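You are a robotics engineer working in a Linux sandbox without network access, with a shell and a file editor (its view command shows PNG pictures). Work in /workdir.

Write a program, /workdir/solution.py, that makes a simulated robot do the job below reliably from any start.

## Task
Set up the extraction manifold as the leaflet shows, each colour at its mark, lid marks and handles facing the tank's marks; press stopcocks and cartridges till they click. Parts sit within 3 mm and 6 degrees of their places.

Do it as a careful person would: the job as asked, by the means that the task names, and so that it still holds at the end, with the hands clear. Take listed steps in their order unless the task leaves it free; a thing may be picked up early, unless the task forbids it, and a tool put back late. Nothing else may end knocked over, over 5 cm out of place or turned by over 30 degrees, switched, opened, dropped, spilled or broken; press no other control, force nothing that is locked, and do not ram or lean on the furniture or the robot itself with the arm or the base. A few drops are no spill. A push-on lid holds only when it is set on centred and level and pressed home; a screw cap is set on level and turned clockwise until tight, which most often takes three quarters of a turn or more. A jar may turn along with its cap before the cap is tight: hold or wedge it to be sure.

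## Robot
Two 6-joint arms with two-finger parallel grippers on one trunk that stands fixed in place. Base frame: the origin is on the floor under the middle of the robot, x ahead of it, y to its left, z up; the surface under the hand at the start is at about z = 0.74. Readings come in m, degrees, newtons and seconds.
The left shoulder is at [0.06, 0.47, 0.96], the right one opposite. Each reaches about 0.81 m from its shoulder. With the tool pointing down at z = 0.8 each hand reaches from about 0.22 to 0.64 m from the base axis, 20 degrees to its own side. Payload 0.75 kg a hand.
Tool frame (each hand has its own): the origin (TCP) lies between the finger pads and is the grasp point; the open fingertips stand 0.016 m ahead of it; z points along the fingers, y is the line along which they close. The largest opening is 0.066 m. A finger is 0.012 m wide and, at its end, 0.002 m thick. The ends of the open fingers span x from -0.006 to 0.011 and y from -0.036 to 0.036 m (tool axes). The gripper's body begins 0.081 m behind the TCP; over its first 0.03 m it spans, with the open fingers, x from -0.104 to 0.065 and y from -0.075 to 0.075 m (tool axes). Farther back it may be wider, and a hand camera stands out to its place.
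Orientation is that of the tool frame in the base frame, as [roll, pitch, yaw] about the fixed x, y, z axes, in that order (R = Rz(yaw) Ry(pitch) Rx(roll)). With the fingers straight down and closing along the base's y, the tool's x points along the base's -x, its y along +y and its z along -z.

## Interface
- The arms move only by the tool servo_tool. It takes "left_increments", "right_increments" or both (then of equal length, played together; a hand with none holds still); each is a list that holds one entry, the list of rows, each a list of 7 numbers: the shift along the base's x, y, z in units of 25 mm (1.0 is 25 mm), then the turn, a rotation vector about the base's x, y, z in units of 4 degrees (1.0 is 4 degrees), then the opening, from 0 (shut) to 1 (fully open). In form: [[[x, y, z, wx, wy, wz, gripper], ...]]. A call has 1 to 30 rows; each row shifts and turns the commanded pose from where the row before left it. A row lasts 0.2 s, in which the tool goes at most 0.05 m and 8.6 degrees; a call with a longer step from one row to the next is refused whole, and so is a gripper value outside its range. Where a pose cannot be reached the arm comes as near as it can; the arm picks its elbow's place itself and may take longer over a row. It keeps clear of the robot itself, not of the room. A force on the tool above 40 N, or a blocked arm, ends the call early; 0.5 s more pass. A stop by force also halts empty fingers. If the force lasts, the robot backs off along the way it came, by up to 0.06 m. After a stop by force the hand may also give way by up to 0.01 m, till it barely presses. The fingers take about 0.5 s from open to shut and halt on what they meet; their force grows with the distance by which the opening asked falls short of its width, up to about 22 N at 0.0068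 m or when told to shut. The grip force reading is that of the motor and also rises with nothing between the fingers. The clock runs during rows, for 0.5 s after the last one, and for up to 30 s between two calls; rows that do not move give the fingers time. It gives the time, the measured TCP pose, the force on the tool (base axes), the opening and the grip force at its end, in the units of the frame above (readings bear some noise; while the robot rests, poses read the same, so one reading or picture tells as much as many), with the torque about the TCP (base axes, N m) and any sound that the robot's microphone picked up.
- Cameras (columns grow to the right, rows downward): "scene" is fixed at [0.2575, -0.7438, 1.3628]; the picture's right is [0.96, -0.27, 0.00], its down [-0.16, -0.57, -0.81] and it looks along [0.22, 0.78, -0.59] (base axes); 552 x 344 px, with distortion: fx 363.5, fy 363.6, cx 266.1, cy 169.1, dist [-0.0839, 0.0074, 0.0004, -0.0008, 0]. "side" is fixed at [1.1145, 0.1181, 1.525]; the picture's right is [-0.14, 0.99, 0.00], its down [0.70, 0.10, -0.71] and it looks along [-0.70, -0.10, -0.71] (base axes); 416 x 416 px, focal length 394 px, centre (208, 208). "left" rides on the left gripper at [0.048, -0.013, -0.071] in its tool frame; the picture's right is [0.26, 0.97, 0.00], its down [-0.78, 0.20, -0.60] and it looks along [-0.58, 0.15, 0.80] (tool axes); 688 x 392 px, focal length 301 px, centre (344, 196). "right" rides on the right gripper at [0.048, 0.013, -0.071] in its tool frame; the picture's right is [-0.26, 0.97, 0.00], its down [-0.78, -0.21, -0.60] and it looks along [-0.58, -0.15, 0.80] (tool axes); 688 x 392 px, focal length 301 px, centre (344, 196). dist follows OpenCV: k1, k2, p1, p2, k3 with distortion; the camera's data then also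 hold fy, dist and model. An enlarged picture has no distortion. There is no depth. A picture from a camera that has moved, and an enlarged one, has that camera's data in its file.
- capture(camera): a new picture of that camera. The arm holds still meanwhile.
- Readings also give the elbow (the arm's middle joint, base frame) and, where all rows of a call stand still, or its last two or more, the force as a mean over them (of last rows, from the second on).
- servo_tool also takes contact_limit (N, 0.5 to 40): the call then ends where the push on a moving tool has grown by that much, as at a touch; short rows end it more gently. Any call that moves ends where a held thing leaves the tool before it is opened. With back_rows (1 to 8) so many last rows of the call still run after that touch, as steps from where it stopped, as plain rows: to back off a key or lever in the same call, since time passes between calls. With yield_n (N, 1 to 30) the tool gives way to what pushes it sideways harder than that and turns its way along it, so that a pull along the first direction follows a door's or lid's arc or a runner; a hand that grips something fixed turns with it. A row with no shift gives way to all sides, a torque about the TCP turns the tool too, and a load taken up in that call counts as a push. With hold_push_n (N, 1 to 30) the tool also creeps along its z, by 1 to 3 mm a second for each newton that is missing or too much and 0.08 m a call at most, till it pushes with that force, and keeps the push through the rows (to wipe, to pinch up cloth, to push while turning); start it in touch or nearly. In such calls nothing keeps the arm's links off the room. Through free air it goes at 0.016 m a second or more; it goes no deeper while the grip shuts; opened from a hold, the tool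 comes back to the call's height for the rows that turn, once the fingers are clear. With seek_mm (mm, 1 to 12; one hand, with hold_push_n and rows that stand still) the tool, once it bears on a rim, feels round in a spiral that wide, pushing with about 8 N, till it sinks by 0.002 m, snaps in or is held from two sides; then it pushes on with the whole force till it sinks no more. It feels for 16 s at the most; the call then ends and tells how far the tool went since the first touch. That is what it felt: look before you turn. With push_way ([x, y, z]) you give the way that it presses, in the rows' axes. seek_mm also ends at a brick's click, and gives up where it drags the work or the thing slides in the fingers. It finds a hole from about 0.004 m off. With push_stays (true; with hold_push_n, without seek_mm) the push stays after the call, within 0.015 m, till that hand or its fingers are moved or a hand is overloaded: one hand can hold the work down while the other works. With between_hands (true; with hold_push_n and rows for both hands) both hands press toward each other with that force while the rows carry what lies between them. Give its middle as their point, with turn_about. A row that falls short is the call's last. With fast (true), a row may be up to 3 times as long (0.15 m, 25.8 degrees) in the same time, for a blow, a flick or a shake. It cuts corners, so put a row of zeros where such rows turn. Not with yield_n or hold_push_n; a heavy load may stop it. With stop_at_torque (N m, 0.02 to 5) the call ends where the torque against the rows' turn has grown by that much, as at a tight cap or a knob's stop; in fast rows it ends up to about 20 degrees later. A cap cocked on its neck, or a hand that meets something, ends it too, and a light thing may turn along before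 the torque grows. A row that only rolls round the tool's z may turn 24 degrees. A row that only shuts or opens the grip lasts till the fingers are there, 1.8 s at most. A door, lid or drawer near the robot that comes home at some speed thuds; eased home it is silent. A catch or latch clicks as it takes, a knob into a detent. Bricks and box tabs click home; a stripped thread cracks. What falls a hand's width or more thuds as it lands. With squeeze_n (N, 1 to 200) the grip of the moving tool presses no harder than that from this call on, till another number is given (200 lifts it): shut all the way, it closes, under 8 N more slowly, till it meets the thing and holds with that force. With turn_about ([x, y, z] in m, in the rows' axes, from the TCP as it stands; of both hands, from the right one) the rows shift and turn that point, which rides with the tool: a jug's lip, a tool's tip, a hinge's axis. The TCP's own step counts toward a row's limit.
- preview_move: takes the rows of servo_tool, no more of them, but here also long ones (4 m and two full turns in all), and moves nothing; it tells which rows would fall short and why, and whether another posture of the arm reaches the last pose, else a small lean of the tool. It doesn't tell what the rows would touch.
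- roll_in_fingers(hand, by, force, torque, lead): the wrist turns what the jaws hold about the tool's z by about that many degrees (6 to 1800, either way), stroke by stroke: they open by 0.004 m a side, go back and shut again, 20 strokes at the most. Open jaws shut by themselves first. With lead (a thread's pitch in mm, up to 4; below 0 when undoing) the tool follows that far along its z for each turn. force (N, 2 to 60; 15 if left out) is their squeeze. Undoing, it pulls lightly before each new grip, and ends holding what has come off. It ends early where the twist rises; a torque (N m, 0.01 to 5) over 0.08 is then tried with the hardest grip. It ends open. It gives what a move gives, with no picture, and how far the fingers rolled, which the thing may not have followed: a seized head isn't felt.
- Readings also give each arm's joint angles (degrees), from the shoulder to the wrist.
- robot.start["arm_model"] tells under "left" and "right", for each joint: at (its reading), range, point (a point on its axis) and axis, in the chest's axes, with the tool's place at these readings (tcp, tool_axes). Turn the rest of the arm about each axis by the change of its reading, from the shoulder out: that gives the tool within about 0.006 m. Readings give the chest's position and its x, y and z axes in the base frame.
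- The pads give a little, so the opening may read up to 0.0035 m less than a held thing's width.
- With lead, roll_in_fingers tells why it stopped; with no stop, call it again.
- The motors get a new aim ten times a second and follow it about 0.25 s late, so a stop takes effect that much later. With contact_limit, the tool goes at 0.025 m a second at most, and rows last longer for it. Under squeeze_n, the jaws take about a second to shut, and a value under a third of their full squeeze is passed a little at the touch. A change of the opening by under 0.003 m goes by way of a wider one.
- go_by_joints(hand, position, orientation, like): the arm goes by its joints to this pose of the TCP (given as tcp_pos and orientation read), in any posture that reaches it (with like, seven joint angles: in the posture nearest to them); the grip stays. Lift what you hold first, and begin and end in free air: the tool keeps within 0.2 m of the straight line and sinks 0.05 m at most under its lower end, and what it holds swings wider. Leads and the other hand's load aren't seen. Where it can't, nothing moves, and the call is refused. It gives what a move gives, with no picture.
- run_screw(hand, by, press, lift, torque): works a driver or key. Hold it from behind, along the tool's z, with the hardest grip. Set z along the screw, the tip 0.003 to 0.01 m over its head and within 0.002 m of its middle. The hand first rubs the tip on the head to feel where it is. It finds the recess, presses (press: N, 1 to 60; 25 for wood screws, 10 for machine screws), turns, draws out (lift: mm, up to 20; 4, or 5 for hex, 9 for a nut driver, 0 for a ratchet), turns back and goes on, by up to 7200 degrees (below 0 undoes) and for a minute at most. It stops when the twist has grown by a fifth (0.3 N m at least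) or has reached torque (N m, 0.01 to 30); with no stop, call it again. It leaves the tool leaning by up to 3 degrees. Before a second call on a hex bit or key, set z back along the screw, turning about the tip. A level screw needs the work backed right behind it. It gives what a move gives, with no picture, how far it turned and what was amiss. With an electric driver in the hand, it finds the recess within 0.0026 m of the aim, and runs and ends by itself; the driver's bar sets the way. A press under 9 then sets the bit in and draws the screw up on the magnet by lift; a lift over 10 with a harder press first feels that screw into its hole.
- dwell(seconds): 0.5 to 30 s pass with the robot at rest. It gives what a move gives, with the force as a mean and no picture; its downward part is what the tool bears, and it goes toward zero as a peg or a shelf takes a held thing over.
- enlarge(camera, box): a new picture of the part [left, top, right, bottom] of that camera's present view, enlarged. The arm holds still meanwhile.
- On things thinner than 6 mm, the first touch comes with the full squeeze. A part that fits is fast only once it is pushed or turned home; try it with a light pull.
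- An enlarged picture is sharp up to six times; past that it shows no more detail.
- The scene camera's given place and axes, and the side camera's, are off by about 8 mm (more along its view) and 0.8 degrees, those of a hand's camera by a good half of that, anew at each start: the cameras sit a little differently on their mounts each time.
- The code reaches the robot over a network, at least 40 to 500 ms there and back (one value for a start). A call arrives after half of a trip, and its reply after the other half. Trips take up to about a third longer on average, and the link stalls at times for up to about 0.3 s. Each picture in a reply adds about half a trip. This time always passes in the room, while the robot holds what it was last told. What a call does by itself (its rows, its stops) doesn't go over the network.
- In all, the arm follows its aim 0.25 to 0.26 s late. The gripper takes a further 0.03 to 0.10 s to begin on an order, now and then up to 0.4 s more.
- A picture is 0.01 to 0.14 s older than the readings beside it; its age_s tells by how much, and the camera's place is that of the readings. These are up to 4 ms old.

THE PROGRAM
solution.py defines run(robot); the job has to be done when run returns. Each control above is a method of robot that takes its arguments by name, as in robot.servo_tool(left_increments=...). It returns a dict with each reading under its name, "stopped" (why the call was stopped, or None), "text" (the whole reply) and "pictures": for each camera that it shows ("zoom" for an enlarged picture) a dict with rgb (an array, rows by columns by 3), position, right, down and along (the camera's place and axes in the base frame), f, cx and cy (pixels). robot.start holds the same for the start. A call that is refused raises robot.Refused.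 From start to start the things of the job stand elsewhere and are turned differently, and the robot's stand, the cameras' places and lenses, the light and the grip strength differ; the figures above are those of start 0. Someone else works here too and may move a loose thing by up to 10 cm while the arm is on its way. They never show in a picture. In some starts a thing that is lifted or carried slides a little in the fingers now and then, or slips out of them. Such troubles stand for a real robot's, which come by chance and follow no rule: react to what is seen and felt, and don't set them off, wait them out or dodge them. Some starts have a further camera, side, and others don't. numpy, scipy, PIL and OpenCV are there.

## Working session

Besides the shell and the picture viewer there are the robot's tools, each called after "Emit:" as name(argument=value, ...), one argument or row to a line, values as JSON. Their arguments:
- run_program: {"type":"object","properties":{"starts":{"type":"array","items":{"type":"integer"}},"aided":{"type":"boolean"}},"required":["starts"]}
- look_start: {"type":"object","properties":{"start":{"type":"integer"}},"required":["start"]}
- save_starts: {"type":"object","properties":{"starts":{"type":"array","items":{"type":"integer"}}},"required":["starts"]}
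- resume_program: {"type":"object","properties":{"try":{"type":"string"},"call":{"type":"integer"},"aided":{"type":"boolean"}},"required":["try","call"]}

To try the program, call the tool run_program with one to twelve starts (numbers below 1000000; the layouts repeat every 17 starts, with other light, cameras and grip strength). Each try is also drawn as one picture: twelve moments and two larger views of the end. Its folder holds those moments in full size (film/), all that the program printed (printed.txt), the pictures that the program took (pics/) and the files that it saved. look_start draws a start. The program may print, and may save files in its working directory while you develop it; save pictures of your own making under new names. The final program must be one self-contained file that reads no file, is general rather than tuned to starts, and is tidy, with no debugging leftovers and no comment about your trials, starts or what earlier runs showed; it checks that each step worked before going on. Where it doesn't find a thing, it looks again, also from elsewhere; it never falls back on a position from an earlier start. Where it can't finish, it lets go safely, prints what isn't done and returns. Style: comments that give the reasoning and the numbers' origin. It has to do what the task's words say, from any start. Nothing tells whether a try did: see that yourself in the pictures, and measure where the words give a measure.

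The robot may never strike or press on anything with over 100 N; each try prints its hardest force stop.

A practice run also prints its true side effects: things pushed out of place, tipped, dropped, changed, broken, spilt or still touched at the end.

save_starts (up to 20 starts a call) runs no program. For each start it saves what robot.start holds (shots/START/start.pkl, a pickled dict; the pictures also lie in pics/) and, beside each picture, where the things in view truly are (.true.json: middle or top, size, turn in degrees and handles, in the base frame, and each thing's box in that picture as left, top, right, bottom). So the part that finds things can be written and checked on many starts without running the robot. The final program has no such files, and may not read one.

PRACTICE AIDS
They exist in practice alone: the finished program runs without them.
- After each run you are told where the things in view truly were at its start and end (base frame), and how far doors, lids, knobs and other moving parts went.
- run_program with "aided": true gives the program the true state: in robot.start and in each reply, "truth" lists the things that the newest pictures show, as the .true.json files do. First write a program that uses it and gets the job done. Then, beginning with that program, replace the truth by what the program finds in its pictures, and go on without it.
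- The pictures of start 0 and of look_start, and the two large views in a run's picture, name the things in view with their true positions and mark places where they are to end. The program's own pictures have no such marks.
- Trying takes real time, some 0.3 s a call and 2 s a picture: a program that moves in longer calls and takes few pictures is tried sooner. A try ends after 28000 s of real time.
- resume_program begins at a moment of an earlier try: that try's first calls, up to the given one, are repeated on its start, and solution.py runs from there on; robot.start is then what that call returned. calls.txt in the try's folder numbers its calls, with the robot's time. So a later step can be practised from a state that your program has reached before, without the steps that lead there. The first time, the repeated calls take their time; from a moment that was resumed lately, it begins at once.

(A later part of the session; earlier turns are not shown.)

```bash
cd /workdir; cat src/a_geometry.py src/b_shapes.py src/c_models.py
```

```text
import functools
import itertools

import cv2
import numpy as np
from scipy.spatial.transform import Rotation

DEG = np.pi / 180
MM = 1e-3
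UP = np.array([0.0, 0.0, 1.0])


# ------------------------------------------------------------------------------------------
# Rigid poses: 4 x 4 matrices in metres. Most helpers also take stacks of them.
# ------------------------------------------------------------------------------------------

def unit(v):
    v = np.asarray(v, float)
    return v / (np.linalg.norm(v, axis=-1, keepdims=True) + 1e-12)


def turn(axis, angle):
    """Pose that turns by angle about the x (0), y (1) or z (2) axis."""
    angle = np.asarray(angle, float)
    pose = np.tile(np.eye(4), angle.shape + (1, 1))
    i, j = (axis + 1) % 3, (axis + 2) % 3
    pose[..., i, i] = pose[..., j, j] = np.cos(angle)
    pose[..., j, i] = np.sin(angle)
    pose[..., i, j] = -np.sin(angle)
    return pose


def shift(x=0.0, y=0.0, z=0.0):
    place = np.stack(np.broadcast_arrays(x, y, z), -1).astype(float)
    pose = np.tile(np.eye(4), place.shape[:-1] + (1, 1))
    pose[..., :3, 3] = place
    return pose


def inverse(pose):
    out = np.array(pose, float)
    out[..., :3, :3] = np.swapaxes(pose[..., :3, :3], -1, -2)
    out[..., :3, 3] = -(out[..., :3, :3] @ pose[..., :3, 3:])[..., 0]
    return out


def carry(pose, points):
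    """Points given in the pose's frame, expressed in the outer frame."""
    points = np.asarray(points)
    if points.ndim == 1:
        return pose[..., :3, :3] @ points + pose[..., :3, 3]
    return points @ np.swapaxes(pose[..., :3, :3], -1, -2) + pose[..., None, :3, 3]


def nudged(pose, step):
    """The pose shifted by step[:3] and turned about its own origin by step[3:] (outer axes)."""
    out = pose.copy()
    out[:3, :3] = cv2.Rodrigues(np.array(step[3:], float))[0] @ pose[:3, :3]
    out[:3, 3] += step[:3]
    return out


def step_between(start, end):
    """The step with which nudged() takes start to end."""
    return np.r_[end[:3, 3] - start[:3, 3],
                 Rotation.from_matrix(end[:3, :3] @ start[:3, :3].T).as_rotvec()]


def apart(a, b):
    """Distance and angle between two poses."""
    step = step_between(a, b)
    return np.linalg.norm(step[:3]), np.linalg.norm(step[3:])


def angle_between(a, b):
    return np.arccos(np.clip(np.sum(unit(a) * unit(b), -1), -1, 1))


def heading(v):
    return np.arctan2(v[..., 1], v[..., 0])


def wrapped(angle):
    return (angle + np.pi) % (2 * np.pi) - np.pi


def cross(a, b):
    """np.cross for rows of three, without its overhead."""
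    return np.stack([a[..., 1] * b[..., 2] - a[..., 2] * b[..., 1],
                     a[..., 2] * b[..., 0] - a[..., 0] * b[..., 2],
                     a[..., 0] * b[..., 1] - a[..., 1] * b[..., 0]], -1)


# ------------------------------------------------------------------------------------------
# Shapes: every thing is a few convex solids, which serve both for seeing and for keeping clear.
# ------------------------------------------------------------------------------------------

# Paints, by rank: where two meet in a picture, the edge is sought by the one named first.
RED, YELLOW, GREEN, BLUE, DARK, WHITE, SLATE, GREY, PLAIN = range(9)
COLOURS = {RED: "red", YELLOW: "yellow", GREEN: "green", BLUE: "blue"}


class Block:
    """A convex solid with eight corners (mm), numbered like a cube's: 4 x + 2 y + z."""
    FACES = ((0, 1, 3, 2), (4, 6, 7, 5), (0, 4, 5, 1), (2, 3, 7, 6), (0, 2, 6, 4), (1, 5, 7, 3))

    def __init__(self, paint, corners):
        self.paint = paint
        self.corners = corners = np.asarray(corners, float) * MM
        planes = []
        for a, b, c, d in self.FACES:
            normal = unit(cross(corners[c] - corners[a], corners[d] - corners[b]) / MM ** 2)
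            normal *= np.sign(normal @ (corners[a] - corners.mean(0)))
            planes.append(np.r_[normal, (corners @ normal).max()])
        self.planes = np.array(planes)
        points, ways = [], []
        for a, bit in itertools.product(range(8), (1, 2, 4)):
            along = corners[a | bit] - corners[a]
            length = np.linalg.norm(along)
            under_print = not a & 1 and np.linalg.norm(corners[a | 1] - corners[a]) < 0.5 * MM
            if length > 2 * MM and not under_print:
                count = int(np.sqrt(length / MM) * 1.2)
                points += [corners[a] + along * (k + 0.7) / (count + 0.4) for k in range(count)]
                ways += [along / length] * count
        self.edges = np.array(points), np.array(ways)

    def skin(self, spacing):
        """Points all over the surface, at most spacing apart."""
        c = self.corners.reshape(2, 2, 2, 3)
        lengths = [np.linalg.norm(np.diff(c, axis=k), axis=-1).max() for k in range(3)]
        grid = np.stack(np.meshgrid(*[np.linspace(0, 1, int(n / spacing) + 2) for n in lengths]), -1)
        grid = grid.reshape(-1, 3)
        grid = grid[((grid == 0) | (grid == 1)).any(1)]
        share = np.stack([1 - grid, grid], -1)
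        return np.einsum("ni,nj,nk,ijkd->nd", share[:, 0], share[:, 1], share[:, 2], c)


def box(paint, xs, ys, zs):
    return Block(paint, list(itertools.product(xs, ys, zs)))


def span(size, middle=0.0):
    return middle - size / 2, middle + size / 2


class Round:
    """A cylinder or cut cone (mm) along the z of its frame; rims tells which rims show an edge."""

    def __init__(self, paint, zs, radius, top_radius=None, at=(0, 0), frame=np.eye(4), rims=(0, 1)):
        self.paint = paint
        self.frame = frame @ shift(at[0] * MM, at[1] * MM)
        self.zs = np.array(zs, float) * MM
        self.radii = np.array([radius, radius if top_radius is None else top_radius], float) * MM
        self.slope = np.diff(self.radii)[0] / np.diff(self.zs)[0]
        around = turn(2, np.arange(16) * np.pi / 8)
        outward, tangent = around[:, :3, 0], around[:, :3, 1]
        sides = np.c_[outward - self.slope * UP, np.full(16, self.radii[0] - self.slope * self.zs[0])]
        planes = np.r_[sides / np.hypot(1, self.slope), [[0, 0, -1, -self.zs[0]], [0, 0, 1, self.zs[1]]]]
        normals = planes[:, :3] @ self.frame[:3, :3].T
        self.planes = np.c_[normals, planes[:, 3] + normals @ self.frame[:3, 3]]
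        rings = [carry(self.frame, outward * r + UP * z) for r, z in zip(self.radii, self.zs)]
        self.corners = np.concatenate(rings)
        self.edges = (np.array([rings[k] for k in rims]).reshape(-1, 3),
                      np.tile(tangent @ self.frame[:3, :3].T, (len(rims), 1)))
        count = int(np.sqrt(np.diff(self.zs)[0] / MM) * 1.8) if np.diff(self.zs)[0] > 2 * MM else 0
        self.shares = (np.arange(count) + 0.7) / (count + 0.4)

    def flanks(self, eye):
        """Points and directions along the two lines at which the eye's rays graze the side."""
        local = (eye - self.frame[:3, 3]) @ self.frame[:3, :3]
        grazing = (self.radii[0] + self.slope * (local[2] - self.zs[0])) / (np.hypot(*local[:2]) + 1e-9)
        if abs(grazing) > 0.95 or not len(self.shares):
            return np.zeros((0, 3)), np.zeros((0, 3))
        angles = np.arctan2(local[1], local[0]) + np.arccos(grazing) * np.array([-1, 1])
        outward = np.cos(angles)[:, None] * self.frame[:3, 0] + np.sin(angles)[:, None] * self.frame[:3, 1]
        low, high = [self.frame[:3, 3] + outward * r + self.frame[:3, 2] * z
                     for r, z in zip(self.radii, self.zs)]
        points = low[:, None] + (high - low)[:, None] * self.shares[:, None]
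        return points.reshape(-1, 3), np.repeat(unit(high - low), len(self.shares), 0)

    def skin(self, spacing):
        low, high = self.corners.reshape(2, 16, 3)[:, ::1 if self.radii.max() > 1.3 * spacing else 2]
        shares = np.linspace(0, 1, int(np.diff(self.zs)[0] / spacing) + 2)
        return (low + (high - low) * shares[:, None, None]).reshape(-1, 3)


class Shape:
    """Several solids in one frame. Unseen ones, like glass, only count for keeping clear."""

    def __init__(self, solids, unseen=()):
        self.solids = list(solids)
        self.bodies = [s for s in self.solids + list(unseen) if np.ptp(s.corners, axis=0).min() > 0.5 * MM]
        self.planes = np.concatenate([s.planes for s in self.solids]).astype(np.float32)
        self.first_plane = np.cumsum([0] + [len(s.planes) for s in self.solids])
        self.paints = np.array([s.paint for s in self.solids])
        self.corners = np.concatenate([s.corners for s in self.solids + list(unseen)])
        self.middle = (self.corners.min(0) + self.corners.max(0)) / 2
        self.half = np.ptp(self.corners, axis=0) / 2
        self.radius = np.linalg.norm(self.corners - self.middle, axis=1).max()
        self.edges = [np.concatenate(part) for part in zip(*[s.edges for s in self.solids])]

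    def skin(self):
        return np.concatenate([body.skin(np.clip(self.radius / 10, 4 * MM, 12 * MM)) for body in self.bodies])

    def cast(self, eye, points, shrink=0.0):
        """Where the ray from the eye to each point first meets the shape (1: at the point), and the paint."""
        normals = self.planes[:, :3]
        room = (self.planes[:, 3] - shrink - normals @ eye).astype(np.float32)[:, None]
        rate = normals @ (points - eye).astype(np.float32).T + np.float32(1e-12)
        reach = room / rate
        ins, outs = np.where(rate < 0, reach, np.float32(0)), np.where(rate > 0, reach, np.float32(1e9))
        hits = np.empty((len(self.solids), len(points)), np.float32)
        for k, (a, b) in enumerate(zip(self.first_plane, self.first_plane[1:])):
            enter = ins[a:b].max(0)
            hits[k] = np.where(enter < outs[a:b].min(0), enter, np.inf)
        nearest = hits.min(0)
        return nearest, np.where(np.isfinite(nearest), self.paints[hits.argmin(0)], PLAIN)

    def lines(self, eye):
        """Points and directions on all lines that may show as an edge from the eye."""
        parts = [self.edges] + [s.flanks(eye) for s in self.solids if isinstance(s, Round)]
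        return [np.concatenate(part) for part in zip(*parts)]

    def distances(self, points, far):
        """How far outside the shape each point lies (on the low side near corners), up to far."""
        out = np.full(len(points), far, np.float32)
        near = np.flatnonzero((np.abs(points - self.middle) < self.half + far).all(1))
        if len(near):
            close = points[near].T
            for body in self.bodies:
                out[near] = np.minimum(out[near], (body.planes[:, :3] @ close - body.planes[:, 3:]).max(0))
        return out


# ------------------------------------------------------------------------------------------
# The things. Sizes are in mm, measured on the parts by fitting outlines to close-up pictures.
# Each frame has z up from the foot, x along the row of four, and the marks on the -y side.
# ------------------------------------------------------------------------------------------

BENCH = 0.74
SEATS = {RED: -60, YELLOW: -20, GREEN: 20, BLUE: 60}  # marks 1 to 4 along the tank, rack and lid
BOARD_TOP = 8
TANK_FLOOR, TANK_RIM = 11, 110
POST_X, POST_TOP, RACK_FLOOR, RACK_DECK = 94, 90, 3, 50
LID_UNDERSIDE, LID_TOP, PORT_TOP = 22.8, 32.8, 40.8
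TUBE_TOP, STOPCOCK_TOP, CARTRIDGE_TOP = 82, 29, 73
TIP = 7  # length of the tips with which stopcocks and cartridges plug in


def tank_shape():
    marks = [box(colour, span(22, x), span(12.7, -42.7), (8.1, 8.2)) for colour, x in SEATS.items()]
    glass = [box(PLAIN, span(236), span(5, side * 27.5), (8, TANK_RIM)) for side in (-1, 1)]
    glass += [box(PLAIN, span(5, side * 115.5), span(60), (8, TANK_RIM)) for side in (-1, 1)]
    gauge = box(PLAIN, (118, 160), span(44), (30, 100))
    base = [box(DARK, span(256), span(110), (0, 8)), box(WHITE, span(170), span(17, -42.7), (8, 8.1))]
    return Shape(base + marks, glass + [gauge])


def rack_shape():
    plates = [box(WHITE, span(222), span(46), (top - 3, top)) for top in (RACK_FLOOR, 18, RACK_DECK)]
    posts = [Round(WHITE, (RACK_DECK, POST_TOP), 6, at=(side * POST_X, 0)) for side in (-1, 1)]
    holes = [Round(PLAIN, (RACK_DECK, RACK_DECK + 0.1), 8.5, at=(x, 0), rims=(1,)) for x in SEATS.values()]
    return Shape(plates + posts + holes)


def lid_shape():
    marks = [box(colour, span(21, x), span(10, -21), (LID_TOP, LID_TOP + 0.1)) for colour, x in SEATS.items()]
    ports = [Round(DARK, (LID_TOP, PORT_TOP), 5.75, at=(x, 0)) for x in SEATS.values()]
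    legs = [Round(DARK, (4, LID_UNDERSIDE), 3.75, at=at, rims=()) for at in itertools.product(span(217), span(40))]
    underneath = box(PLAIN, span(222), span(46), (0, LID_UNDERSIDE))
    return Shape([box(WHITE, span(236), span(60), (LID_UNDERSIDE, LID_TOP))] + marks + ports + legs, [underneath])


def tube_shape(colour):
    return Shape([Round(colour, (60, 76), 8.1)], [Round(PLAIN, (0, TUBE_TOP), 8)])


def tip_solids():
    return [Round(WHITE, (0, 0.6), 1.5, 2.1, rims=(0,)), Round(WHITE, (0.6, TIP), 2.1, rims=())]


def stopcock_shape(colour):
    hub = Round(colour, (4.5, 10), 4, frame=shift(z=14 * MM) @ turn(0, 90 * DEG), rims=())
    handle = box(colour, span(15.6), (-13.8, -10), span(5.2, 14))
    return Shape(tip_solids() + [Round(WHITE, (TIP, 21), 6.5), Round(WHITE, (21, STOPCOCK_TOP), 6), hub, handle])


def cartridge_shape(colour):
    return Shape(tip_solids() + [
        Round(WHITE, (TIP, 11), 4, 8, rims=(0,)), Round(WHITE, (11, 49), 8, rims=(0,)), Round(colour, (49, 65), 8.1),
        Round(WHITE, (65, 71), 8, rims=()), Round(WHITE, (71, CARTRIDGE_TOP), 10)])


CUPS = (-78, -26, 26, 78)


def tube_board_shape():
    plate = [box(GREY, span(260), span(250), (7.7, BOARD_TOP)), box(WHITE, span(90), span(13, -117), (8, 8.1))]
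    return Shape(plate + [Round(SLATE, (8, 29), 12, at=(x, -75)) for x in CUPS],
                 [box(PLAIN, span(260), span(250), (0, 8))] + [Round(PLAIN, (29, 32), 12, at=(x, -75)) for x in CUPS])


def cartridge_board_shape():
    plate = [box(GREY, span(220), span(170), (7.7, BOARD_TOP)), box(WHITE, span(90), span(14, -77), (8, 8.1))]
    stands = [(x, y, radius, top) for x in CUPS for y, radius, top in ((50, 12, 35), (-35, 6, 18))]
    rims = [Round(PLAIN, (top, top + 3), radius, at=(x, y)) for x, y, radius, top in stands]
    return Shape(plate + [Round(SLATE, (8, top), radius, at=(x, y)) for x, y, radius, top in stands],
                 [box(PLAIN, span(220), span(170), (0, 8))] + rims)


def leaflet_shape():
    """A sheet that leans back on its easel, taken as one wedge."""
    return Shape([Block(WHITE, [(x, y, z) for x in span(420) for y, z in ((-96, 0), (90, 265), (96, 0), (96, 265))])])


# The beam that carries the arms, their feet on it, and the mast behind them.
TRUNK = Shape([box(DARK, (-200, 175), span(1200), (0, 835)), box(DARK, (-200, -40), span(100), (835, 1600))]
              + [Round(DARK, (835, 1000), 95, at=(60, y)) for y in span(940)])
FOREARM_SHAPE = Shape([Round(DARK, (-30, 330), 40)])

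# A hand's frame has the tool's axes and its origin midway between the very ends of the fingers.
FINGERTIPS = shift(3 * MM, 0, 16 * MM)
# Cuts through a finger: z, its extent in x, and how far its inner and outer face lie beyond the gap.
FINGER_CUTS = [(0, (-5, 5), (0, 1.6)), (-22, (-12.1, 9.6), (1.9, 11)), (-45, (-19.5, 14.4), (3.8, 19.5)),
               (-64, (-26, 20), (4, 23)), (-97, (-30, 24), (2, 24))]


def finger_solids(gap, pieces):
    return [Block(DARK, [(cut[1][i], side * (gap / MM / 2 + cut[2][j]), cut[0])
                         for i in (0, 1) for j in (0, 1) for cut in (back, front)])
            for front, back in zip(FINGER_CUTS, FINGER_CUTS[1:pieces + 1]) for side in (-1, 1)]


class Hand:
    """A gripper at one opening: as a body, as what hides things from its own camera, and as points."""

    def __init__(self, gap):
        fingers = finger_solids(gap, 4)
        bulges = [box(DARK, (0, 29), span(24, side * (gap / MM / 2 + 13)), (-82, -55)) for side in (-1, 1)]
        rail, motor = box(DARK, (-28, 20), span(150), (-127, -97)), box(DARK, span(64), span(56), (-215, -127))
        housing = box(DARK, (-108, -28), span(50), (-162, -112))
        camera = box(DARK, (20, 63), span(48), (-107, -81))
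        self.body = Shape(fingers + bulges + [rail, motor, housing, camera])
        self.screen = Shape(fingers + bulges + [rail])
        # Points stand sparser away from the tips, and each then stands for a ball of half that spacing.
        spacings = [2.5, 2.5, 5, 5] + [8] * 6 + [14] * 4
        skins = [solid.skin(spacing * MM) for solid, spacing in zip(self.body.solids, spacings)]
        self.points = np.concatenate(skins)
        self.radii = np.interp(-self.points[:, 2], [0.015, 0.045, 0.1], [0, 1 * MM, 7 * MM])

    @staticmethod
    @functools.lru_cache(None)
    def _of(millimetres):
        return Hand(millimetres * MM)

    @staticmethod
    def at(gap):
        return Hand._of(max(0, round(gap / MM)))
```

```bash
cd /workdir; cat src/d_vision.py src/e_kinematics.py
```

```text
# ------------------------------------------------------------------------------------------
# Seeing: a shape's outline is laid on the edges of one or more pictures.
# ------------------------------------------------------------------------------------------

# For each paint, the mix of red, green and blue that is higher inside it than beside it. The
# colours' mixes sum to zero, so that shade and gloss make no edges in them.
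EDGE_MIX = np.array([[1, -.75, -.25], [.6, .4, -1], [-.6, 1, -.4], [-.5, -.5, 1], [-.3, -.4, -.3],
                     [.6, 0, .4], [-.4, -.3, -.3], [1.2, -2.2, 1.2], [0, 0, 0]], np.float32)
# The step in that mix, as a share of the local brightness, that counts as a full edge.
FULL_EDGE = np.array([.25, .25, .14, .22, .22, .16, .16, .16, 1], np.float32)
# Hue (degrees), hue tolerance and least saturation of the four colours. The mat is green too,
# with a saturation of 0.2 to 0.3; brass and wood have hues under 40.
COLOUR_RANGE = {RED: (0, 18, .28), YELLOW: (49, 13, .33), GREEN: (133, 24, .38), BLUE: (222, 17, .33)}


class View:
    """A picture with its camera: pose has x to the right, y down and z along the view."""

    def __init__(self, picture, pose, gains=1.0, screens=()):
        self.pose = pose
        self.focal = float(picture["f"])
        self.centre = np.array([picture["cx"], picture["cy"]], float) - 0.5
        self.image = picture["rgb"].astype(np.float32) * np.float32(gains)
        self.size = np.array(self.image.shape[1::-1])
        self.screens = list(screens)  # (shape, pose) of what may hide the things looked for
        self._blurred, self._colours = {}, None

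    def project(self, points):
        local = (points - self.pose[:3, 3]) @ self.pose[:3, :3]
        depth = np.maximum(local[..., 2], 1e-3)
        return self.centre + self.focal * local[..., :2] / depth[..., None], depth

    def rays(self, pixels):
        flat = (np.asarray(pixels, float) - self.centre) / self.focal
        return flat @ self.pose[:3, :2].T + self.pose[:3, 2]

    def at_height(self, pixels, height):
        rays = self.rays(pixels)
        return self.pose[:3, 3] + rays * ((height - self.pose[2, 3]) / np.minimum(rays[..., 2:], -1e-3))

    def within(self, pixels, margin=3):
        return ((pixels > margin) & (pixels < self.size - 1 - margin)).all(-1)

    def open_to(self, points):
        """Which points lie in the picture with none of the screens before them."""
        shown = self.within(self.project(points)[0])
        eye = self.pose[:3, 3]
        if not self.screens or not shown.any():
            return shown
        middles = np.array([carry(pose, shape.middle) for shape, pose in self.screens]) - eye
        radii = np.array([shape.radius for shape, _ in self.screens])
        lengths = np.linalg.norm(points - eye, axis=1, keepdims=True)
        along = (points - eye) / lengths @ middles.T
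        crossing = (np.sum(middles ** 2, 1) - along ** 2 < radii ** 2) & (along - radii < lengths)
        for k in np.flatnonzero(crossing.any(0)):
            shape, pose = self.screens[k]
            rays, back = shown & crossing[:, k], inverse(pose)
            if rays.any():
                shown[rays] = shape.cast(carry(back, eye), carry(back, points[rays]))[0] > 0.995
        return shown

    def blurred(self, sigma):
        if sigma not in self._blurred:
            self._blurred[sigma] = cv2.GaussianBlur(self.image, (0, 0), sigma)
        return self._blurred[sigma]

    def colours(self):
        """How surely each pixel is red, yellow, green or blue, from 0 to 1."""
        if self._colours is None:
            hue, saturation, value = cv2.split(cv2.cvtColor(self.blurred(0.8), cv2.COLOR_RGB2HSV))
            saturation = saturation * value / (value + 6)
            self._colours = np.dstack([
                np.clip((width - np.abs((hue - middle + 180) % 360 - 180)) / 6 + 0.5, 0, 1)
                * np.clip((saturation - least) / 0.1 + 0.5, 0, 1) * (value > 30)
                for middle, width, least in COLOUR_RANGE.values()]).astype(np.float32)
        return self._colours

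    def patches(self, mask, least=4):
        """Middle and area of the connected patches of a mask."""
        _, _, stats, middles = cv2.connectedComponentsWithStats(mask.astype(np.uint8))
        keep = 1 + np.flatnonzero(stats[1:, cv2.CC_STAT_AREA] >= least)
        return middles[keep], stats[keep, cv2.CC_STAT_AREA]


def pick_pixels(image, pixels):
    pixels = pixels.astype(np.float32)
    return cv2.remap(image, pixels[..., 0], pixels[..., 1], cv2.INTER_LINEAR, borderMode=cv2.BORDER_REPLICATE)


class Outline:
    """The edge points that a view should show of a shape, each with its normal and inner paint."""

    def __init__(self, view, shape, pose, screened=True):
        back = inverse(pose)
        eye = carry(back, view.pose[:3, 3])
        local, ways = shape.lines(eye)
        index = np.arange(len(local))
        if screened:
            index = index[view.open_to(carry(pose, local))]
        index = index[shape.cast(eye, local[index], shrink=0.25 * MM)[0] > 1]
        points = carry(pose, local[index])
        pixels, depth = view.project(points)
        along = view.project(points + ways[index] @ pose[:3, :3].T * 1e-4)[0] - pixels
        end_on = np.linalg.norm(along, axis=1) < 0.2 * 1e-4 * view.focal / depth
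        normals = unit(along)[:, ::-1] * [1, -1]
        aside = normals @ (back[:3, :3] @ view.pose[:3, :2]).T
        aside *= np.maximum(0.5 * MM, 1.3 * depth / view.focal)[:, None]
        _, paints = shape.cast(eye, np.r_[local[index] - aside, local[index] + aside])
        before, after = paints.reshape(2, -1)
        keep = (before != after) & ~end_on
        self.index, self.points, self.pixels, self.depth = index[keep], points[keep], pixels[keep], depth[keep]
        self.normals = (normals * np.where(before < after, 1, -1)[:, None])[keep]  # from inside to outside
        self.paints = np.minimum(before, after)[keep]
        self.view = view

    def contrast(self, pixels, gap, sigma):
        """The step in each point's mix across the pixels (points by tries), and that as a share of a full edge."""
        across = self.normals[:, None] * gap
        image = self.view.blurred(sigma)
        inner, outer = pick_pixels(image, pixels - across), pick_pixels(image, pixels + across)
        step = ((inner - outer) @ EDGE_MIX[self.paints][:, :, None])[..., 0]
        share = step / ((inner + outer) @ np.full(3, 1 / 6, np.float32) + 12) / FULL_EDGE[self.paints][:, None]
        tinted = np.flatnonzero(self.paints <= BLUE)
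        if len(tinted):
            sure = pick_pixels(self.view.colours(), (pixels - across - self.normals[:, None])[tinted])
            share[tinted] *= np.minimum(2 * sure[np.arange(len(tinted)), :, self.paints[tinted]], 1)
        white = self.paints == WHITE
        if white.any():
            red, green, blue = cv2.split(pick_pixels(image, (pixels - across - self.normals[:, None])[white]))
            low, high = np.minimum(np.minimum(red, green), blue), np.maximum(np.maximum(red, green), blue)
            share[white] = np.minimum(share[white], 1.5) * np.clip((low / (high + 6) - 0.72) / 0.08, 0, 1)
        return step, share * self.view.within(pixels, 1)

    def best_shift(self, reach, stride):
        """The shift in the picture, up to reach pixels, at which the most points lie on edges, and their count."""
        line = np.arange(-int(reach / stride), int(reach / stride) + 1) * stride
        shifts = np.stack(np.meshgrid(line, line), -1).reshape(-1, 2)
        shifts = shifts[np.linalg.norm(shifts, axis=1) <= reach + 1e-6].astype(np.float32)
        pixels = self.pixels.astype(np.float32)[:, None] + shifts
        _, share = self.contrast(pixels, max(1.0, 0.9 * stride), round(max(0.8, 0.35 * stride), 1))
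        votes = np.clip(share, -0.3, 1).sum(0)
        return shifts[votes.argmax()], votes.max()

    def nearest_edges(self, reach):
        """For each point, how far out along its normal the picture's edge lies (pixels), and how strong it is."""
        stride = max(1.0, reach / 8)
        offsets = np.arange(-round(reach / stride) - 1, round(reach / stride) + 2) * stride
        pixels = self.pixels[:, None] + self.normals[:, None] * offsets[:, None]
        step, share = self.contrast(pixels, 1.2 * stride, 0.8 if stride < 2 else 1.5)
        peak = (step[:, 1:-1] >= step[:, :-2]) & (step[:, 1:-1] >= step[:, 2:])
        merit = peak * np.sqrt(np.clip(share[:, 1:-1], 0, 2)) / (1 + 0.6 * (offsets[1:-1] / reach) ** 2)
        rows, best = np.arange(len(step)), merit.argmax(1) + 1
        a, b, c = step[rows, best - 1], step[rows, best], step[rows, best + 1]
        between = np.clip(0.5 * (c - a) / np.maximum(2 * b - a - c, 1e-3), -0.5, 0.5)
        strength = np.clip((share[rows, best] - 0.2) / 0.5, 0, 1) * peak[rows, best - 1]
        return offsets[best] + between * stride, strength

    def rates(self, origin):
        """Pixels that each point moves along its normal for a step of the shape about the origin."""
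        slant = np.sum(self.normals * (self.pixels - self.view.centre), 1) / self.view.focal
        rate = np.c_[self.normals, -slant] @ self.view.pose[:3, :3].T * (self.view.focal / self.depth)[:, None]
        return np.c_[rate, cross(self.points - origin, rate)]


class Fit:
    """A pose found in pictures. Of count outline points the share support lies on edges."""

    def __init__(self, pose, support=0.0, count=0, information=np.zeros((6, 6))):
        self.pose, self.support, self.count, self.information = pose, support, count, information

    @property
    def merit(self):
        """Support, marked down where so few points show that they might lie on edges by chance."""
        return self.support * self.count / (self.count + 8)


def belief(across, height, lean, spin):
    """Inverse covariance of a pose known to so many mm across and in height, and degrees of lean and spin."""
    return np.diag(np.array([across * MM, across * MM, height * MM, lean * DEG, lean * DEG, spin * DEG]) ** -2.0)


def refine(views, shape, pose, prior, reach=3 * MM, expected=None):
    """Fit the shape's pose to the views' edges, from a guess that is off by up to reach in the pictures."""
    expected = pose if expected is None else expected
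    fit = Fit(pose)
    for share in (1, 0.7, 0.45, 0.25, 0.12, 0.05, 0):
        information, pull, hits, count = np.zeros((6, 6)), np.zeros(6), 0.0, 0
        found = []
        for view in views:
            outline = Outline(view, shape, pose)
            if len(outline.points) < 6:
                continue
            per_metre = view.focal / np.median(outline.depth)
            # Rounded corners and facets put real edges some 0.1 mm off the plain solids' edges.
            noise = np.hypot(0.4, 0.1 * MM * per_metre)
            window = max(4 * noise, 2.0, share * reach * per_metre)
            offsets, strength = outline.nearest_edges(window)
            found.append((outline.rates(pose[:3, 3]), offsets, strength, max(noise, window / 4)))
            hits += np.sum(strength * (np.abs(offsets) < 2.6 * noise))
            count += len(offsets)
        if not found:
            return Fit(pose)
        step = np.zeros(6)
        for slack in (2.5, 1.5, 1.2):
            information[:], pull[:] = 0, 0
            for rates, offsets, strength, scale in found:
                weight = strength / scale ** 2 / (1 + ((offsets - rates @ step) / (slack * scale)) ** 2) ** 2
                information += rates.T @ (rates * weight[:, None])
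                pull += rates.T @ (weight * offsets)
            step = np.linalg.solve(information + prior, pull + prior @ step_between(pose, expected))
        pose = nudged(pose, step)
        fit = Fit(pose, hits / count, count, information)
    return fit


def slide(view, shape, pose, reach, stride, level=True):
    """Move the pose, level or else across the view, to where its outline matches best; also gives the match."""
    outline = Outline(view, shape, pose, screened=False)
    if len(outline.points) < 6:
        return pose, 0.0
    middle = outline.points.mean(0)
    pixel, depth = view.project(middle)
    per_metre = view.focal / depth
    offset, votes = outline.best_shift(reach * per_metre, max(1.2, stride * per_metre))
    if level and view.rays(pixel + offset)[2] < -0.3:
        moved = view.at_height(pixel + offset, middle[2])
    else:
        moved = view.pose[:3, 3] + view.rays(pixel + offset) * depth
    return shift(*(moved - middle)) @ pose, votes / (len(outline.points) + 8)


# ------------------------------------------------------------------------------------------
# An arm's geometry. The lengths and ranges are those of robot.start["arm_model"]; the joints
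# are counted as on the right arm: waist, shoulder, elbow, forearm roll, wrist bend, wrist roll.
# ------------------------------------------------------------------------------------------

UPPER_ARM, FOREARM, WRIST_TO_TCP = 0.30594, 0.3, 0.19974
CRANK = np.arctan2(0.06, 0.3)  # the elbow stands 60 mm ahead of the upright upper arm
JOINT_RANGE = np.array([[-175, -104, 2, -175, -105, -175], [175, 70, 178, 175, 126, 175]]) * DEG


def links(joints):
    """Poses, from the shoulder, of the waist, elbow, rolled forearm (at the wrist) and TCP."""
    q = np.moveaxis(joints, -1, 0)
    waist = turn(2, q[0])
    elbow = waist @ turn(1, q[1] + CRANK) @ shift(z=UPPER_ARM) @ turn(1, q[2] - CRANK)
    wrist = elbow @ shift(z=FOREARM) @ turn(2, q[3])
    return waist, elbow, wrist, wrist @ turn(1, q[4]) @ turn(2, q[5]) @ shift(z=WRIST_TO_TCP)


def joint_axes(joints):
    """Direction of each joint's axis and a point on it, from the shoulder."""
    waist, elbow, wrist, tool = links(joints)
    return (np.array([UP, waist[:3, 1], waist[:3, 1], wrist[:3, 2], wrist[:3, 1], tool[:3, 2]]),
            np.array([waist[:3, 3]] * 2 + [elbow[:3, 3]] + [wrist[:3, 3]] * 3))


def postures(tool):
    """Joint angles for TCP poses (from the shoulder), with the wrist bent either way; NaN out of reach."""
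    wrist = tool[..., :3, 3] - WRIST_TO_TCP * tool[..., :3, 2]
    far = np.linalg.norm(wrist, axis=-1)
    with np.errstate(invalid="ignore"):
        slope = np.arccos(wrist[..., 2] / far)
        upper = slope - np.arccos((UPPER_ARM ** 2 + far ** 2 - FOREARM ** 2) / (2 * UPPER_ARM * far))
        fore = slope + np.arccos((FOREARM ** 2 + far ** 2 - UPPER_ARM ** 2) / (2 * FOREARM * far))
    rest = inverse(turn(2, heading(wrist)) @ turn(1, fore)) @ tool
    return np.stack([np.stack([
        heading(wrist), upper - CRANK, fore - upper + CRANK, np.arctan2(s * rest[..., 1, 2], s * rest[..., 0, 2]),
        s * np.arccos(np.clip(rest[..., 2, 2], -1, 1)), np.arctan2(s * rest[..., 2, 1], -s * rest[..., 2, 0])], -1)
        for s in (1, -1)], -2)


def nearest_posture(both, joints):
    return both[np.argmin(np.nan_to_num(np.abs(both - joints).sum(-1)))]


def twists(axes, points, origin):
    """How a pose at the origin steps (rows) for a turn about each axis (columns)."""
    return np.c_[cross(axes, origin - points), axes].T


class Linkage:
    """Where an arm's fingertips and camera truly are for given readings of its joints.

    errors holds the offsets of the six joints, the step of the shoulder's mounting and that of
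    the hand on the wrist. They are found at each start from pictures of the things on the bench.
    """
    # Their spread: readings are 2 to 6 degrees off in all, mostly in the wrist; a hand camera 0.5.
    SPREAD = np.r_[np.array([1, 0.6, 0.6, 2.5, 2, 2.5]) * DEG, np.repeat([2 * MM, 0.4 * DEG, 1.5 * MM, 0.5 * DEG], 3)]

    def __init__(self, shoulder, lens):
        self.shoulder = shoulder
        self.lens = lens  # the camera in the hand's frame
        self.set_errors(np.zeros(18))

    def set_errors(self, errors):
        self.errors = errors
        self.base = nudged(self.shoulder, errors[6:12])
        self.tips = nudged(FINGERTIPS, errors[12:])

    def hand(self, joints):
        return self.base @ links(joints + self.errors[:6])[3] @ self.tips

    def camera(self, joints):
        return self.hand(joints) @ self.lens

    def postures(self, hand):
        return postures(inverse(self.base) @ hand @ inverse(self.tips)) - self.errors[:6]

    def rates(self, joints, origin):
        """How a pose at the origin, which rides with the hand, steps with each of the errors."""
        axes, points = joint_axes(joints + self.errors[:6])
        columns = [twists(axes @ self.base[:3, :3].T, carry(self.base, points), origin)]
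        for frame in (self.base, self.hand(joints)):
            columns += [np.r_[frame[:3, :3], np.zeros((3, 3))], twists(frame[:3, :3].T, frame[:3, 3], origin)]
        return np.hstack(columns)


class Sighting:
    """A fit of a thing at rest, kept as its pose in the camera that saw it."""
    # Edge points are not independent, and the joints have some play: no fit is better than this.
    FLOOR = np.diag(np.r_[[0.4 * MM] * 3, [0.15 * DEG] * 3] ** 2)

    def __init__(self, linkage, joints, camera, thing, fit):
        self.linkage, self.joints, self.thing = linkage, joints, thing
        self.seen = inverse(camera) @ fit.pose
        self.information = np.linalg.inv(6 * np.linalg.inv(fit.information + belief(50, 50, 20, 20)) + self.FLOOR)

    def pose(self):
        return self.linkage.camera(self.joints) @ self.seen


def calibrate(linkages, sightings):
    """Find the arms' errors and the things' poses with which all sightings agree best."""
    things = list(dict.fromkeys(s.thing for s in sightings))
    size = 18 * len(linkages) + 6 * len(things)
    own = {linkage: np.arange(18) + 18 * k for k, linkage in enumerate(linkages)}
    own.update({thing: np.arange(6) + size - 6 * (k + 1) for k, thing in enumerate(things)})
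    for slack in (1e4, 1e3, 200, 50, 20, 12, 12, 12):  # wrong fits and moved things lose their say by degrees
        information, pull = np.zeros((size, size)), np.zeros(size)
        for linkage in linkages:
            information[own[linkage], own[linkage]] += linkage.SPREAD ** -2
            pull[own[linkage]] -= linkage.errors / linkage.SPREAD ** 2
        for thing in things:
            expected, prior = thing.resting()
            information[np.ix_(own[thing], own[thing])] += prior
            pull[own[thing]] += prior @ step_between(thing.pose, expected)
        for s in sightings:
            pose = s.pose()
            miss = step_between(pose, s.thing.pose)
            rates = np.c_[s.linkage.rates(s.joints, pose[:3, 3]), -np.eye(6)]
            weighted = rates.T @ s.information / (1 + miss @ s.information @ miss / slack)
            both = np.r_[own[s.linkage], own[s.thing]]
            information[np.ix_(both, both)] += weighted @ rates
            pull[both] += weighted @ miss
        step = np.linalg.solve(information, pull)
        for linkage in linkages:
            linkage.set_errors(linkage.errors + step[own[linkage]])
        for thing in things:
            thing.pose = nudged(thing.pose, step[own[thing]])
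```

```bash
cd /workdir; cat src/f_arm.py src/g_cell.py
```

```text
# ------------------------------------------------------------------------------------------
# Driving an arm.
# ------------------------------------------------------------------------------------------

class Trouble(Exception):
    """A step did not go as meant; the caller looks again and tries anew."""


WIDE_OPEN = 66 * MM
# How far each joint comes to rest short of its aim, from friction: half the lost motion on reversing.
FRICTION_LAG = np.array([0.3, 0.72, 0.45, 0.18, 0.18, 0.25]) * DEG
# Joint steps below these move the fingertips by under 0.4 mm and are not worth breaking the friction.
LEAST_STEP = np.array([0.04, 0.04, 0.06, 0.12, 0.1, 0.15]) * DEG
FASTEST_JOINT = 9 * DEG  # per row, so that the soft joints keep near the planned path


def camera_in(picture):
    pose = shift(*picture["position"])
    pose[:3, :3] = Rotation.from_matrix(np.c_[picture["right"], picture["down"], picture["along"]]).as_matrix()
    return pose


class Arm:
    """One arm with its gripper and camera. Poses given to it and by it are true ones, of the hand's frame."""

    def __init__(self, robot, side):
        self.robot, self.side = robot, side
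        self.mirror = 1 if side == "right" else -1
        self.wide = robot.start["pictures"].get(side) or robot.capture(camera=side)["pictures"][side]
        self.mount = inverse(self.tcp_in(robot.start)) @ camera_in(self.wide)
        self.linkage = Linkage(shift(0.06, -0.47 * self.mirror, 0.96), inverse(FINGERTIPS) @ self.mount)
        self.gains = np.ones(3)  # that take the colour cast out of its pictures
        self.load = self.in_hand = None
        self.sounds = ""
        self.read(robot.start)
        self.opening = self.gap
        # servo_tool only takes steps. This is where they are thought to have left the motors' aim,
        # less the arm's sag; every move corrects it.
        self.aim = self.tcp(self.joints)

    def tcp_in(self, reply):
        pose = shift(*reply[self.side + "_tcp_pos"])
        pose[:3, :3] = Rotation.from_euler("xyz", reply[self.side + "_orientation"], degrees=True).as_matrix()
        return pose

    def tcp(self, joints):
        return self.linkage.shoulder @ links(joints)[3]

    def tcp_rates(self, joints):
        return twists(*joint_axes(joints), links(joints)[3][:3, 3])

    def joints_near(self, joints, tcp):
        """The joints that give a TCP pose close to theirs; damped, as a straight wrist leaves two rolls open."""
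        weights = np.repeat([1, 0.1], 3)
        for _ in range(2):
            rates = self.tcp_rates(joints) * weights[:, None]
            miss = step_between(self.tcp(joints), tcp) * weights
            joints = joints + np.linalg.solve(rates.T @ rates + 2e-4 * np.eye(6), rates.T @ miss)
        return joints

    def read(self, reply):
        joints = np.array(reply[self.side + "_joint angles"])[[0, 1, 3, 4, 5, 6]] * DEG
        joints[[0, 3, 5]] *= self.mirror
        self.take_joints(self.joints_near(joints, self.tcp_in(reply)))  # the pose is read more finely
        self.gap = reply[self.side + "_gripper_width"]
        self.force = np.array(reply.get(self.side + "_mean force", reply[self.side + "_wrist_force"]))

    def take_joints(self, joints):
        self.joints = joints
        if self.load:
            self.load.pose = self.hand @ self.in_hand

    @property
    def hand(self):
        return self.linkage.hand(self.joints)

    def joints_for(self, hand, near=None):
        joints = nearest_posture(self.linkage.postures(hand), self.joints if near is None else near)
        if not ((joints > JOINT_RANGE[0]) & (joints < JOINT_RANGE[1])).all():
            raise Trouble(f"the {self.side} arm does not reach")
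        return joints

    def send(self, aims, **options):
        """Take the motors' aim through these TCP poses, a row each where the rows' limits allow."""
        rows = []
        for aim in aims:
            step = step_between(self.aim, aim) / np.repeat([25 * MM, 4 * DEG], 3)
            count = int(max(np.linalg.norm(step[:3]), np.linalg.norm(step[3:])) / 1.95) + 1
            rows += [(step / count).tolist() + [float(np.clip(self.opening / WIDE_OPEN, 0, 1))]] * count
            self.aim = aim
        for batch in np.array_split(rows, (len(rows) + 29) // 30):
            reply = self.robot.servo_tool(**{self.side + "_increments": [batch.tolist()]}, **options)
            self.read(reply)
            self.sounds += reply["text"]
            if reply["stopped"]:
                self.aim = self.tcp(self.joints)
                raise Trouble(f"the {self.side} arm was stopped: {reply['stopped']}")

    def follow(self, path, free=True):
        """Go through the joint angles, a row each. Moving joints are aimed ahead by their friction lag.

        A last row takes that lead off again, or the joints would creep on. In free air, what they
        then miss tells how far off the aim was thought to be.
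        """
        path = np.vstack([self.joints, path])
        moving = np.ptp(path, axis=0) > LEAST_STEP
        leads = FRICTION_LAG * np.sign(np.diff(path, axis=0)) * moving
        self.send(self.tcp(np.vstack([path[1:] + leads, [path[-1] + leads[-1]] * 2, path[-1]])))
        if free:
            miss = self.joints_near(path[-1], self.tcp(self.joints)) - path[-1]
            stirred = moving | (np.abs(self.joints - path[0]) > 2 * LEAST_STEP)
            # Each landing also scatters by about 0.8 mm, so a short move is only half believed.
            share = 0.85 if max(np.ptp(path, axis=0).max() / 20, np.abs(miss[:3]).max()) > 0.4 * DEG else 0.45
            self.aim = nudged(self.aim, share * self.tcp_rates(path[-1]) @ (miss * stirred))

    def joint_line(self, start, end, pace=1.0):
        """Rows straight through joint space: at full pace 30 mm or 6 degrees of the tool each, eased at the ends."""
        poses = self.tcp(np.linspace(start, end, 7))
        distance, angle = np.sum([apart(a, b) for a, b in zip(poses, poses[1:])], 0)
        count = int(max(distance / 0.03, angle / (6 * DEG), np.abs(end - start).max() / FASTEST_JOINT) / pace) + 2
        speeds = np.r_[0.5, np.ones(count - 2), 0.5]
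        return start + (end - start) * (np.cumsum(speeds) / speeds.sum())[:, None]

    def straight_path(self, hand, stride):
        start = self.hand
        step = step_between(start, hand)
        count = int(max(np.linalg.norm(step[:3]) / stride, np.linalg.norm(step[3:]) / (3 * DEG))) + 1
        path = [self.joints]
        for k in range(1, count + 1):
            joints = self.joints_for(nudged(start, step * k / count), path[-1])
            path += list(np.linspace(path[-1], joints, int(np.abs(joints - path[-1]).max() / FASTEST_JOINT) + 2)[1:])
        return np.array(path[1:])

    def glide(self, hand, stride=12 * MM, free=True):
        self.follow(self.straight_path(hand, stride), free)

    def settle(self, hand, tolerance=1 * MM, points=np.zeros((1, 3)), loose=None, tries=5):
        """Land again and again till the points (in the hand's frame) are in place; along loose they matter less."""
        for _ in range(tries):
            miss = carry(self.hand, points) - carry(hand, points)
            if loose is not None:
                miss -= 0.6 * np.outer(miss @ loose, loose)
            if np.linalg.norm(miss, axis=1).max() < tolerance:
                return
            self.glide(hand)

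    def grip(self, opening):
        self.opening = opening
        self.send([self.aim] * 3)

    def picture(self, box=None):
        """A picture from the hand's camera, whole or of a box in it; it also tells where the arm has crept."""
        if box is None:
            picture = self.robot.capture(camera=self.side)["pictures"][self.side]
        else:
            picture = self.robot.enlarge(camera=self.side, box=[float(v) for v in box])["pictures"]["zoom"]
        self.take_joints(self.joints_near(self.joints, camera_in(picture) @ inverse(self.mount)))
        return picture


# ------------------------------------------------------------------------------------------
# The work cell: what is where, looking at it, and moving through it without touching anything.
# ------------------------------------------------------------------------------------------

ROOMY = 20 * MM  # more room than this is not told apart
FOUND = 0.5      # the merit from which a fit is believed


class Thing:
    def __init__(self, name, shape, flat=False):
        self.name, self.shape = name, shape
        self.flat = flat  # known to stand flat on the bench
        self.pose = None

    @property
    def middle(self):
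        return carry(self.pose, self.shape.middle)

    def resting(self):
        """Its pose if it stood level, and how sure that is: others may stand on a board or half on it."""
        level = shift(*self.pose[:2, 3], BENCH + (0 if self.flat else 4 * MM)) @ turn(2, heading(self.pose[:3, 0]))
        return level, belief(1e3, 0.3, 0.1, 1e3) if self.flat else belief(1e3, 6, 10, 1e3)


class Cell:
    def __init__(self, robot):
        self.arms = self.left, self.right = Arm(robot, "left"), Arm(robot, "right")
        self.tank = Thing("tank", tank_shape(), flat=True)
        self.rack, self.lid = Rack(self.tank), Lid(self.tank)
        self.boards = [Thing("tube board", tube_board_shape(), flat=True),
                       Thing("cartridge board", cartridge_board_shape(), flat=True)]
        self.leaflet = Thing("leaflet", leaflet_shape(), flat=True)
        self.tubes = [Tube(colour, self.rack) for colour in COLOURS]
        self.stopcocks = [Stopcock(colour, self.lid) for colour in COLOURS]
        self.cartridges = [Cartridge(colour, self.lid) for colour in COLOURS]
        self.large = [self.tank, self.lid, self.rack] + self.boards
        self.small = self.tubes + self.stopcocks + self.cartridges
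        self.random = np.random.default_rng(0)

    def other(self, arm):
        return self.left if arm is self.right else self.right

    def known(self, but=()):
        return [t for t in self.large + self.small + [self.leaflet] if t.pose is not None and t not in but]

    # ---- keeping clear ----

    def obstacles(self, but=(), arm=None):
        """(shape, pose) of all known things but some, and of an arm."""
        found = [(thing.shape, thing.pose) for thing in self.known(but)] + [(TRUNK, np.eye(4))]
        if arm:
            found += [(Hand.at(arm.gap).body, arm.hand), (FOREARM_SHAPE, arm.linkage.base @ links(arm.joints)[1])]
        return found

    @staticmethod
    def room(points, radii, obstacles, bench=True):
        """For each set of balls (sets by points by 3), the least distance to the obstacles and the bench."""
        flat = points.reshape(-1, 3)
        far = ROOMY + np.max(radii)
        distances = np.minimum(flat[:, 2] - BENCH if bench else far, np.full(len(flat), far))
        x, y, z = np.ascontiguousarray(flat.T)
        least, most = np.array([x.min(), y.min(), z.min()]), np.array([x.max(), y.max(), z.max()])
        for shape, pose in obstacles:
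            middle, half = carry(pose, shape.middle), np.abs(pose[:3, :3]) @ shape.half + far
            if (middle - half < most).all() and (middle + half > least).all():
                near = np.flatnonzero(np.abs(z - middle[2]) < half[2])
                near = near[(np.abs(x[near] - middle[0]) < half[0]) & (np.abs(y[near] - middle[1]) < half[1])]
                distances[near] = np.minimum(distances[near], shape.distances(carry(inverse(pose), flat[near]), far))
        return np.minimum((distances.reshape(points.shape[:-1]) - radii).min(-1), ROOMY)

    def room_along(self, arm, path):
        """The room that the arm and its load have at each of these joint angles."""
        obstacles = self.obstacles([arm.load], self.other(arm))
        hand, hands = Hand.at(max(arm.gap, arm.opening)), arm.linkage.hand(path)
        points, radii = hand.points[::2], hand.radii[::2]
        if arm.load:
            skin = carry(arm.in_hand, arm.load.shape.skin)
            points, radii = np.r_[points, skin], np.r_[radii, np.zeros(len(skin))]
        forearm = carry(arm.linkage.base @ links(path)[1], np.outer(np.linspace(0, FOREARM, 12), UP))
        return np.minimum(self.room(carry(hands, points), radii, obstacles), self.room(forearm, 40 * MM, obstacles))

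    def go(self, arm, goal):
        """Move to the joint angles: directly, by a raised way, or by a detour."""
        start = arm.joints
        ends = self.room_along(arm, np.array([start, goal]))

        def passable(corners):
            path = np.vstack([arm.joint_line(a, b, 0.5) for a, b in zip(corners, corners[1:])])
            rows = np.arange(len(path))
            # Where an end is tight, the room may grow gradually from there.
            needed = np.minimum(np.minimum(ends[0] + 2 * MM * rows, ends[1] + 2 * MM * rows[::-1]), ROOMY) - 4 * MM
            return all((self.room_along(arm, path[k::3]) > needed[k::3]).all() for k in range(min(3, len(path))))

        def ways():
            yield []
            raised = np.array([0, -1, 0, 0, 0.6, 0]) * DEG
            for a, b in sorted(itertools.product((0, 7, 15, 28), repeat=2), key=sum)[1:]:
                yield [start + a * raised] * (a > 0) + [goal + b * raised] * (b > 0)
            for k in range(80):
                spread = np.array([8, 10, 15, 15, 15, 15]) * DEG * (1 + k / 40)
                yield [end + 18 * raised + self.random.normal(0, spread) for end in (start, goal)]

        for vias in ways():
            corners = [start] + [np.clip(via, *JOINT_RANGE * 0.96) for via in vias] + [goal]
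            if passable(corners):
                arm.follow(np.vstack([arm.joint_line(a, b) for a, b in zip(corners, corners[1:])]))
                return
        raise Trouble(f"no free way for the {arm.side} arm")

    def park(self, arm):
        """Out to the arm's own side, high, fingers down."""
        goal = np.array([12 * arm.mirror, -25, 105, 0, 85, 0]) * DEG
        if np.abs(arm.joints - goal).max() > 5 * DEG:
            self.go(arm, goal)

    # ---- looking ----

    def view(self, arm, points=None, margin=0.0):
        """A picture enlarged to the points with a margin (m) round them, or else the whole picture."""
        box = None
        if points is not None:
            whole = View(arm.wide, arm.linkage.camera(arm.joints))
            pixels, depth = whole.project(points)
            border = (margin * whole.focal / depth)[:, None]
            low, high = np.clip([(pixels - border).min(0), (pixels + border).max(0)], 0, whole.size)
            size = whole.size * np.clip(((high - low) / whole.size).max(), 1 / 6, 1)  # sharp up to six times
            if size[0] < 0.9 * whole.size[0]:
                corner = np.clip((low + high - size) / 2, 0, whole.size - size - 0.01)
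                box = np.r_[corner, corner + size]
        return self.view_of(arm, arm.picture(box))

    def view_of(self, arm, picture):
        view = View(picture, arm.linkage.camera(arm.joints), arm.gains)
        other = self.other(arm)
        view.arm, view.joints = arm, arm.joints
        view.hands = view.screens = [(Hand.at(arm.gap).screen, arm.hand), (Hand.at(other.gap).body, other.hand)]
        return view

    def screen(self, view, thing):
        """Let all else that may stand before the thing hide it in the view."""
        view.screens = view.hands + [(t.shape, t.pose) for t in self.known([thing])]
        return view

    def track(self, view, thing, reach, prior):
        """Fit the thing near where it is thought to be, and take that pose if the fit is good."""
        self.screen(view, thing)
        guesses = [thing.pose]
        if reach > 3 * MM:
            guesses.append(slide(view, thing.shape, thing.pose, reach, max(1 * MM, reach / 25), level=False)[0])
        fit = max((refine([view], thing.shape, guess, prior, 3 * MM, thing.pose) for guess in guesses),
                  key=lambda f: f.merit)
        fit = refine([view], thing.shape, fit.pose, prior, 1.5 * MM, thing.pose)
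        if fit.merit > FOUND:
            thing.pose = fit.pose
        return fit
```

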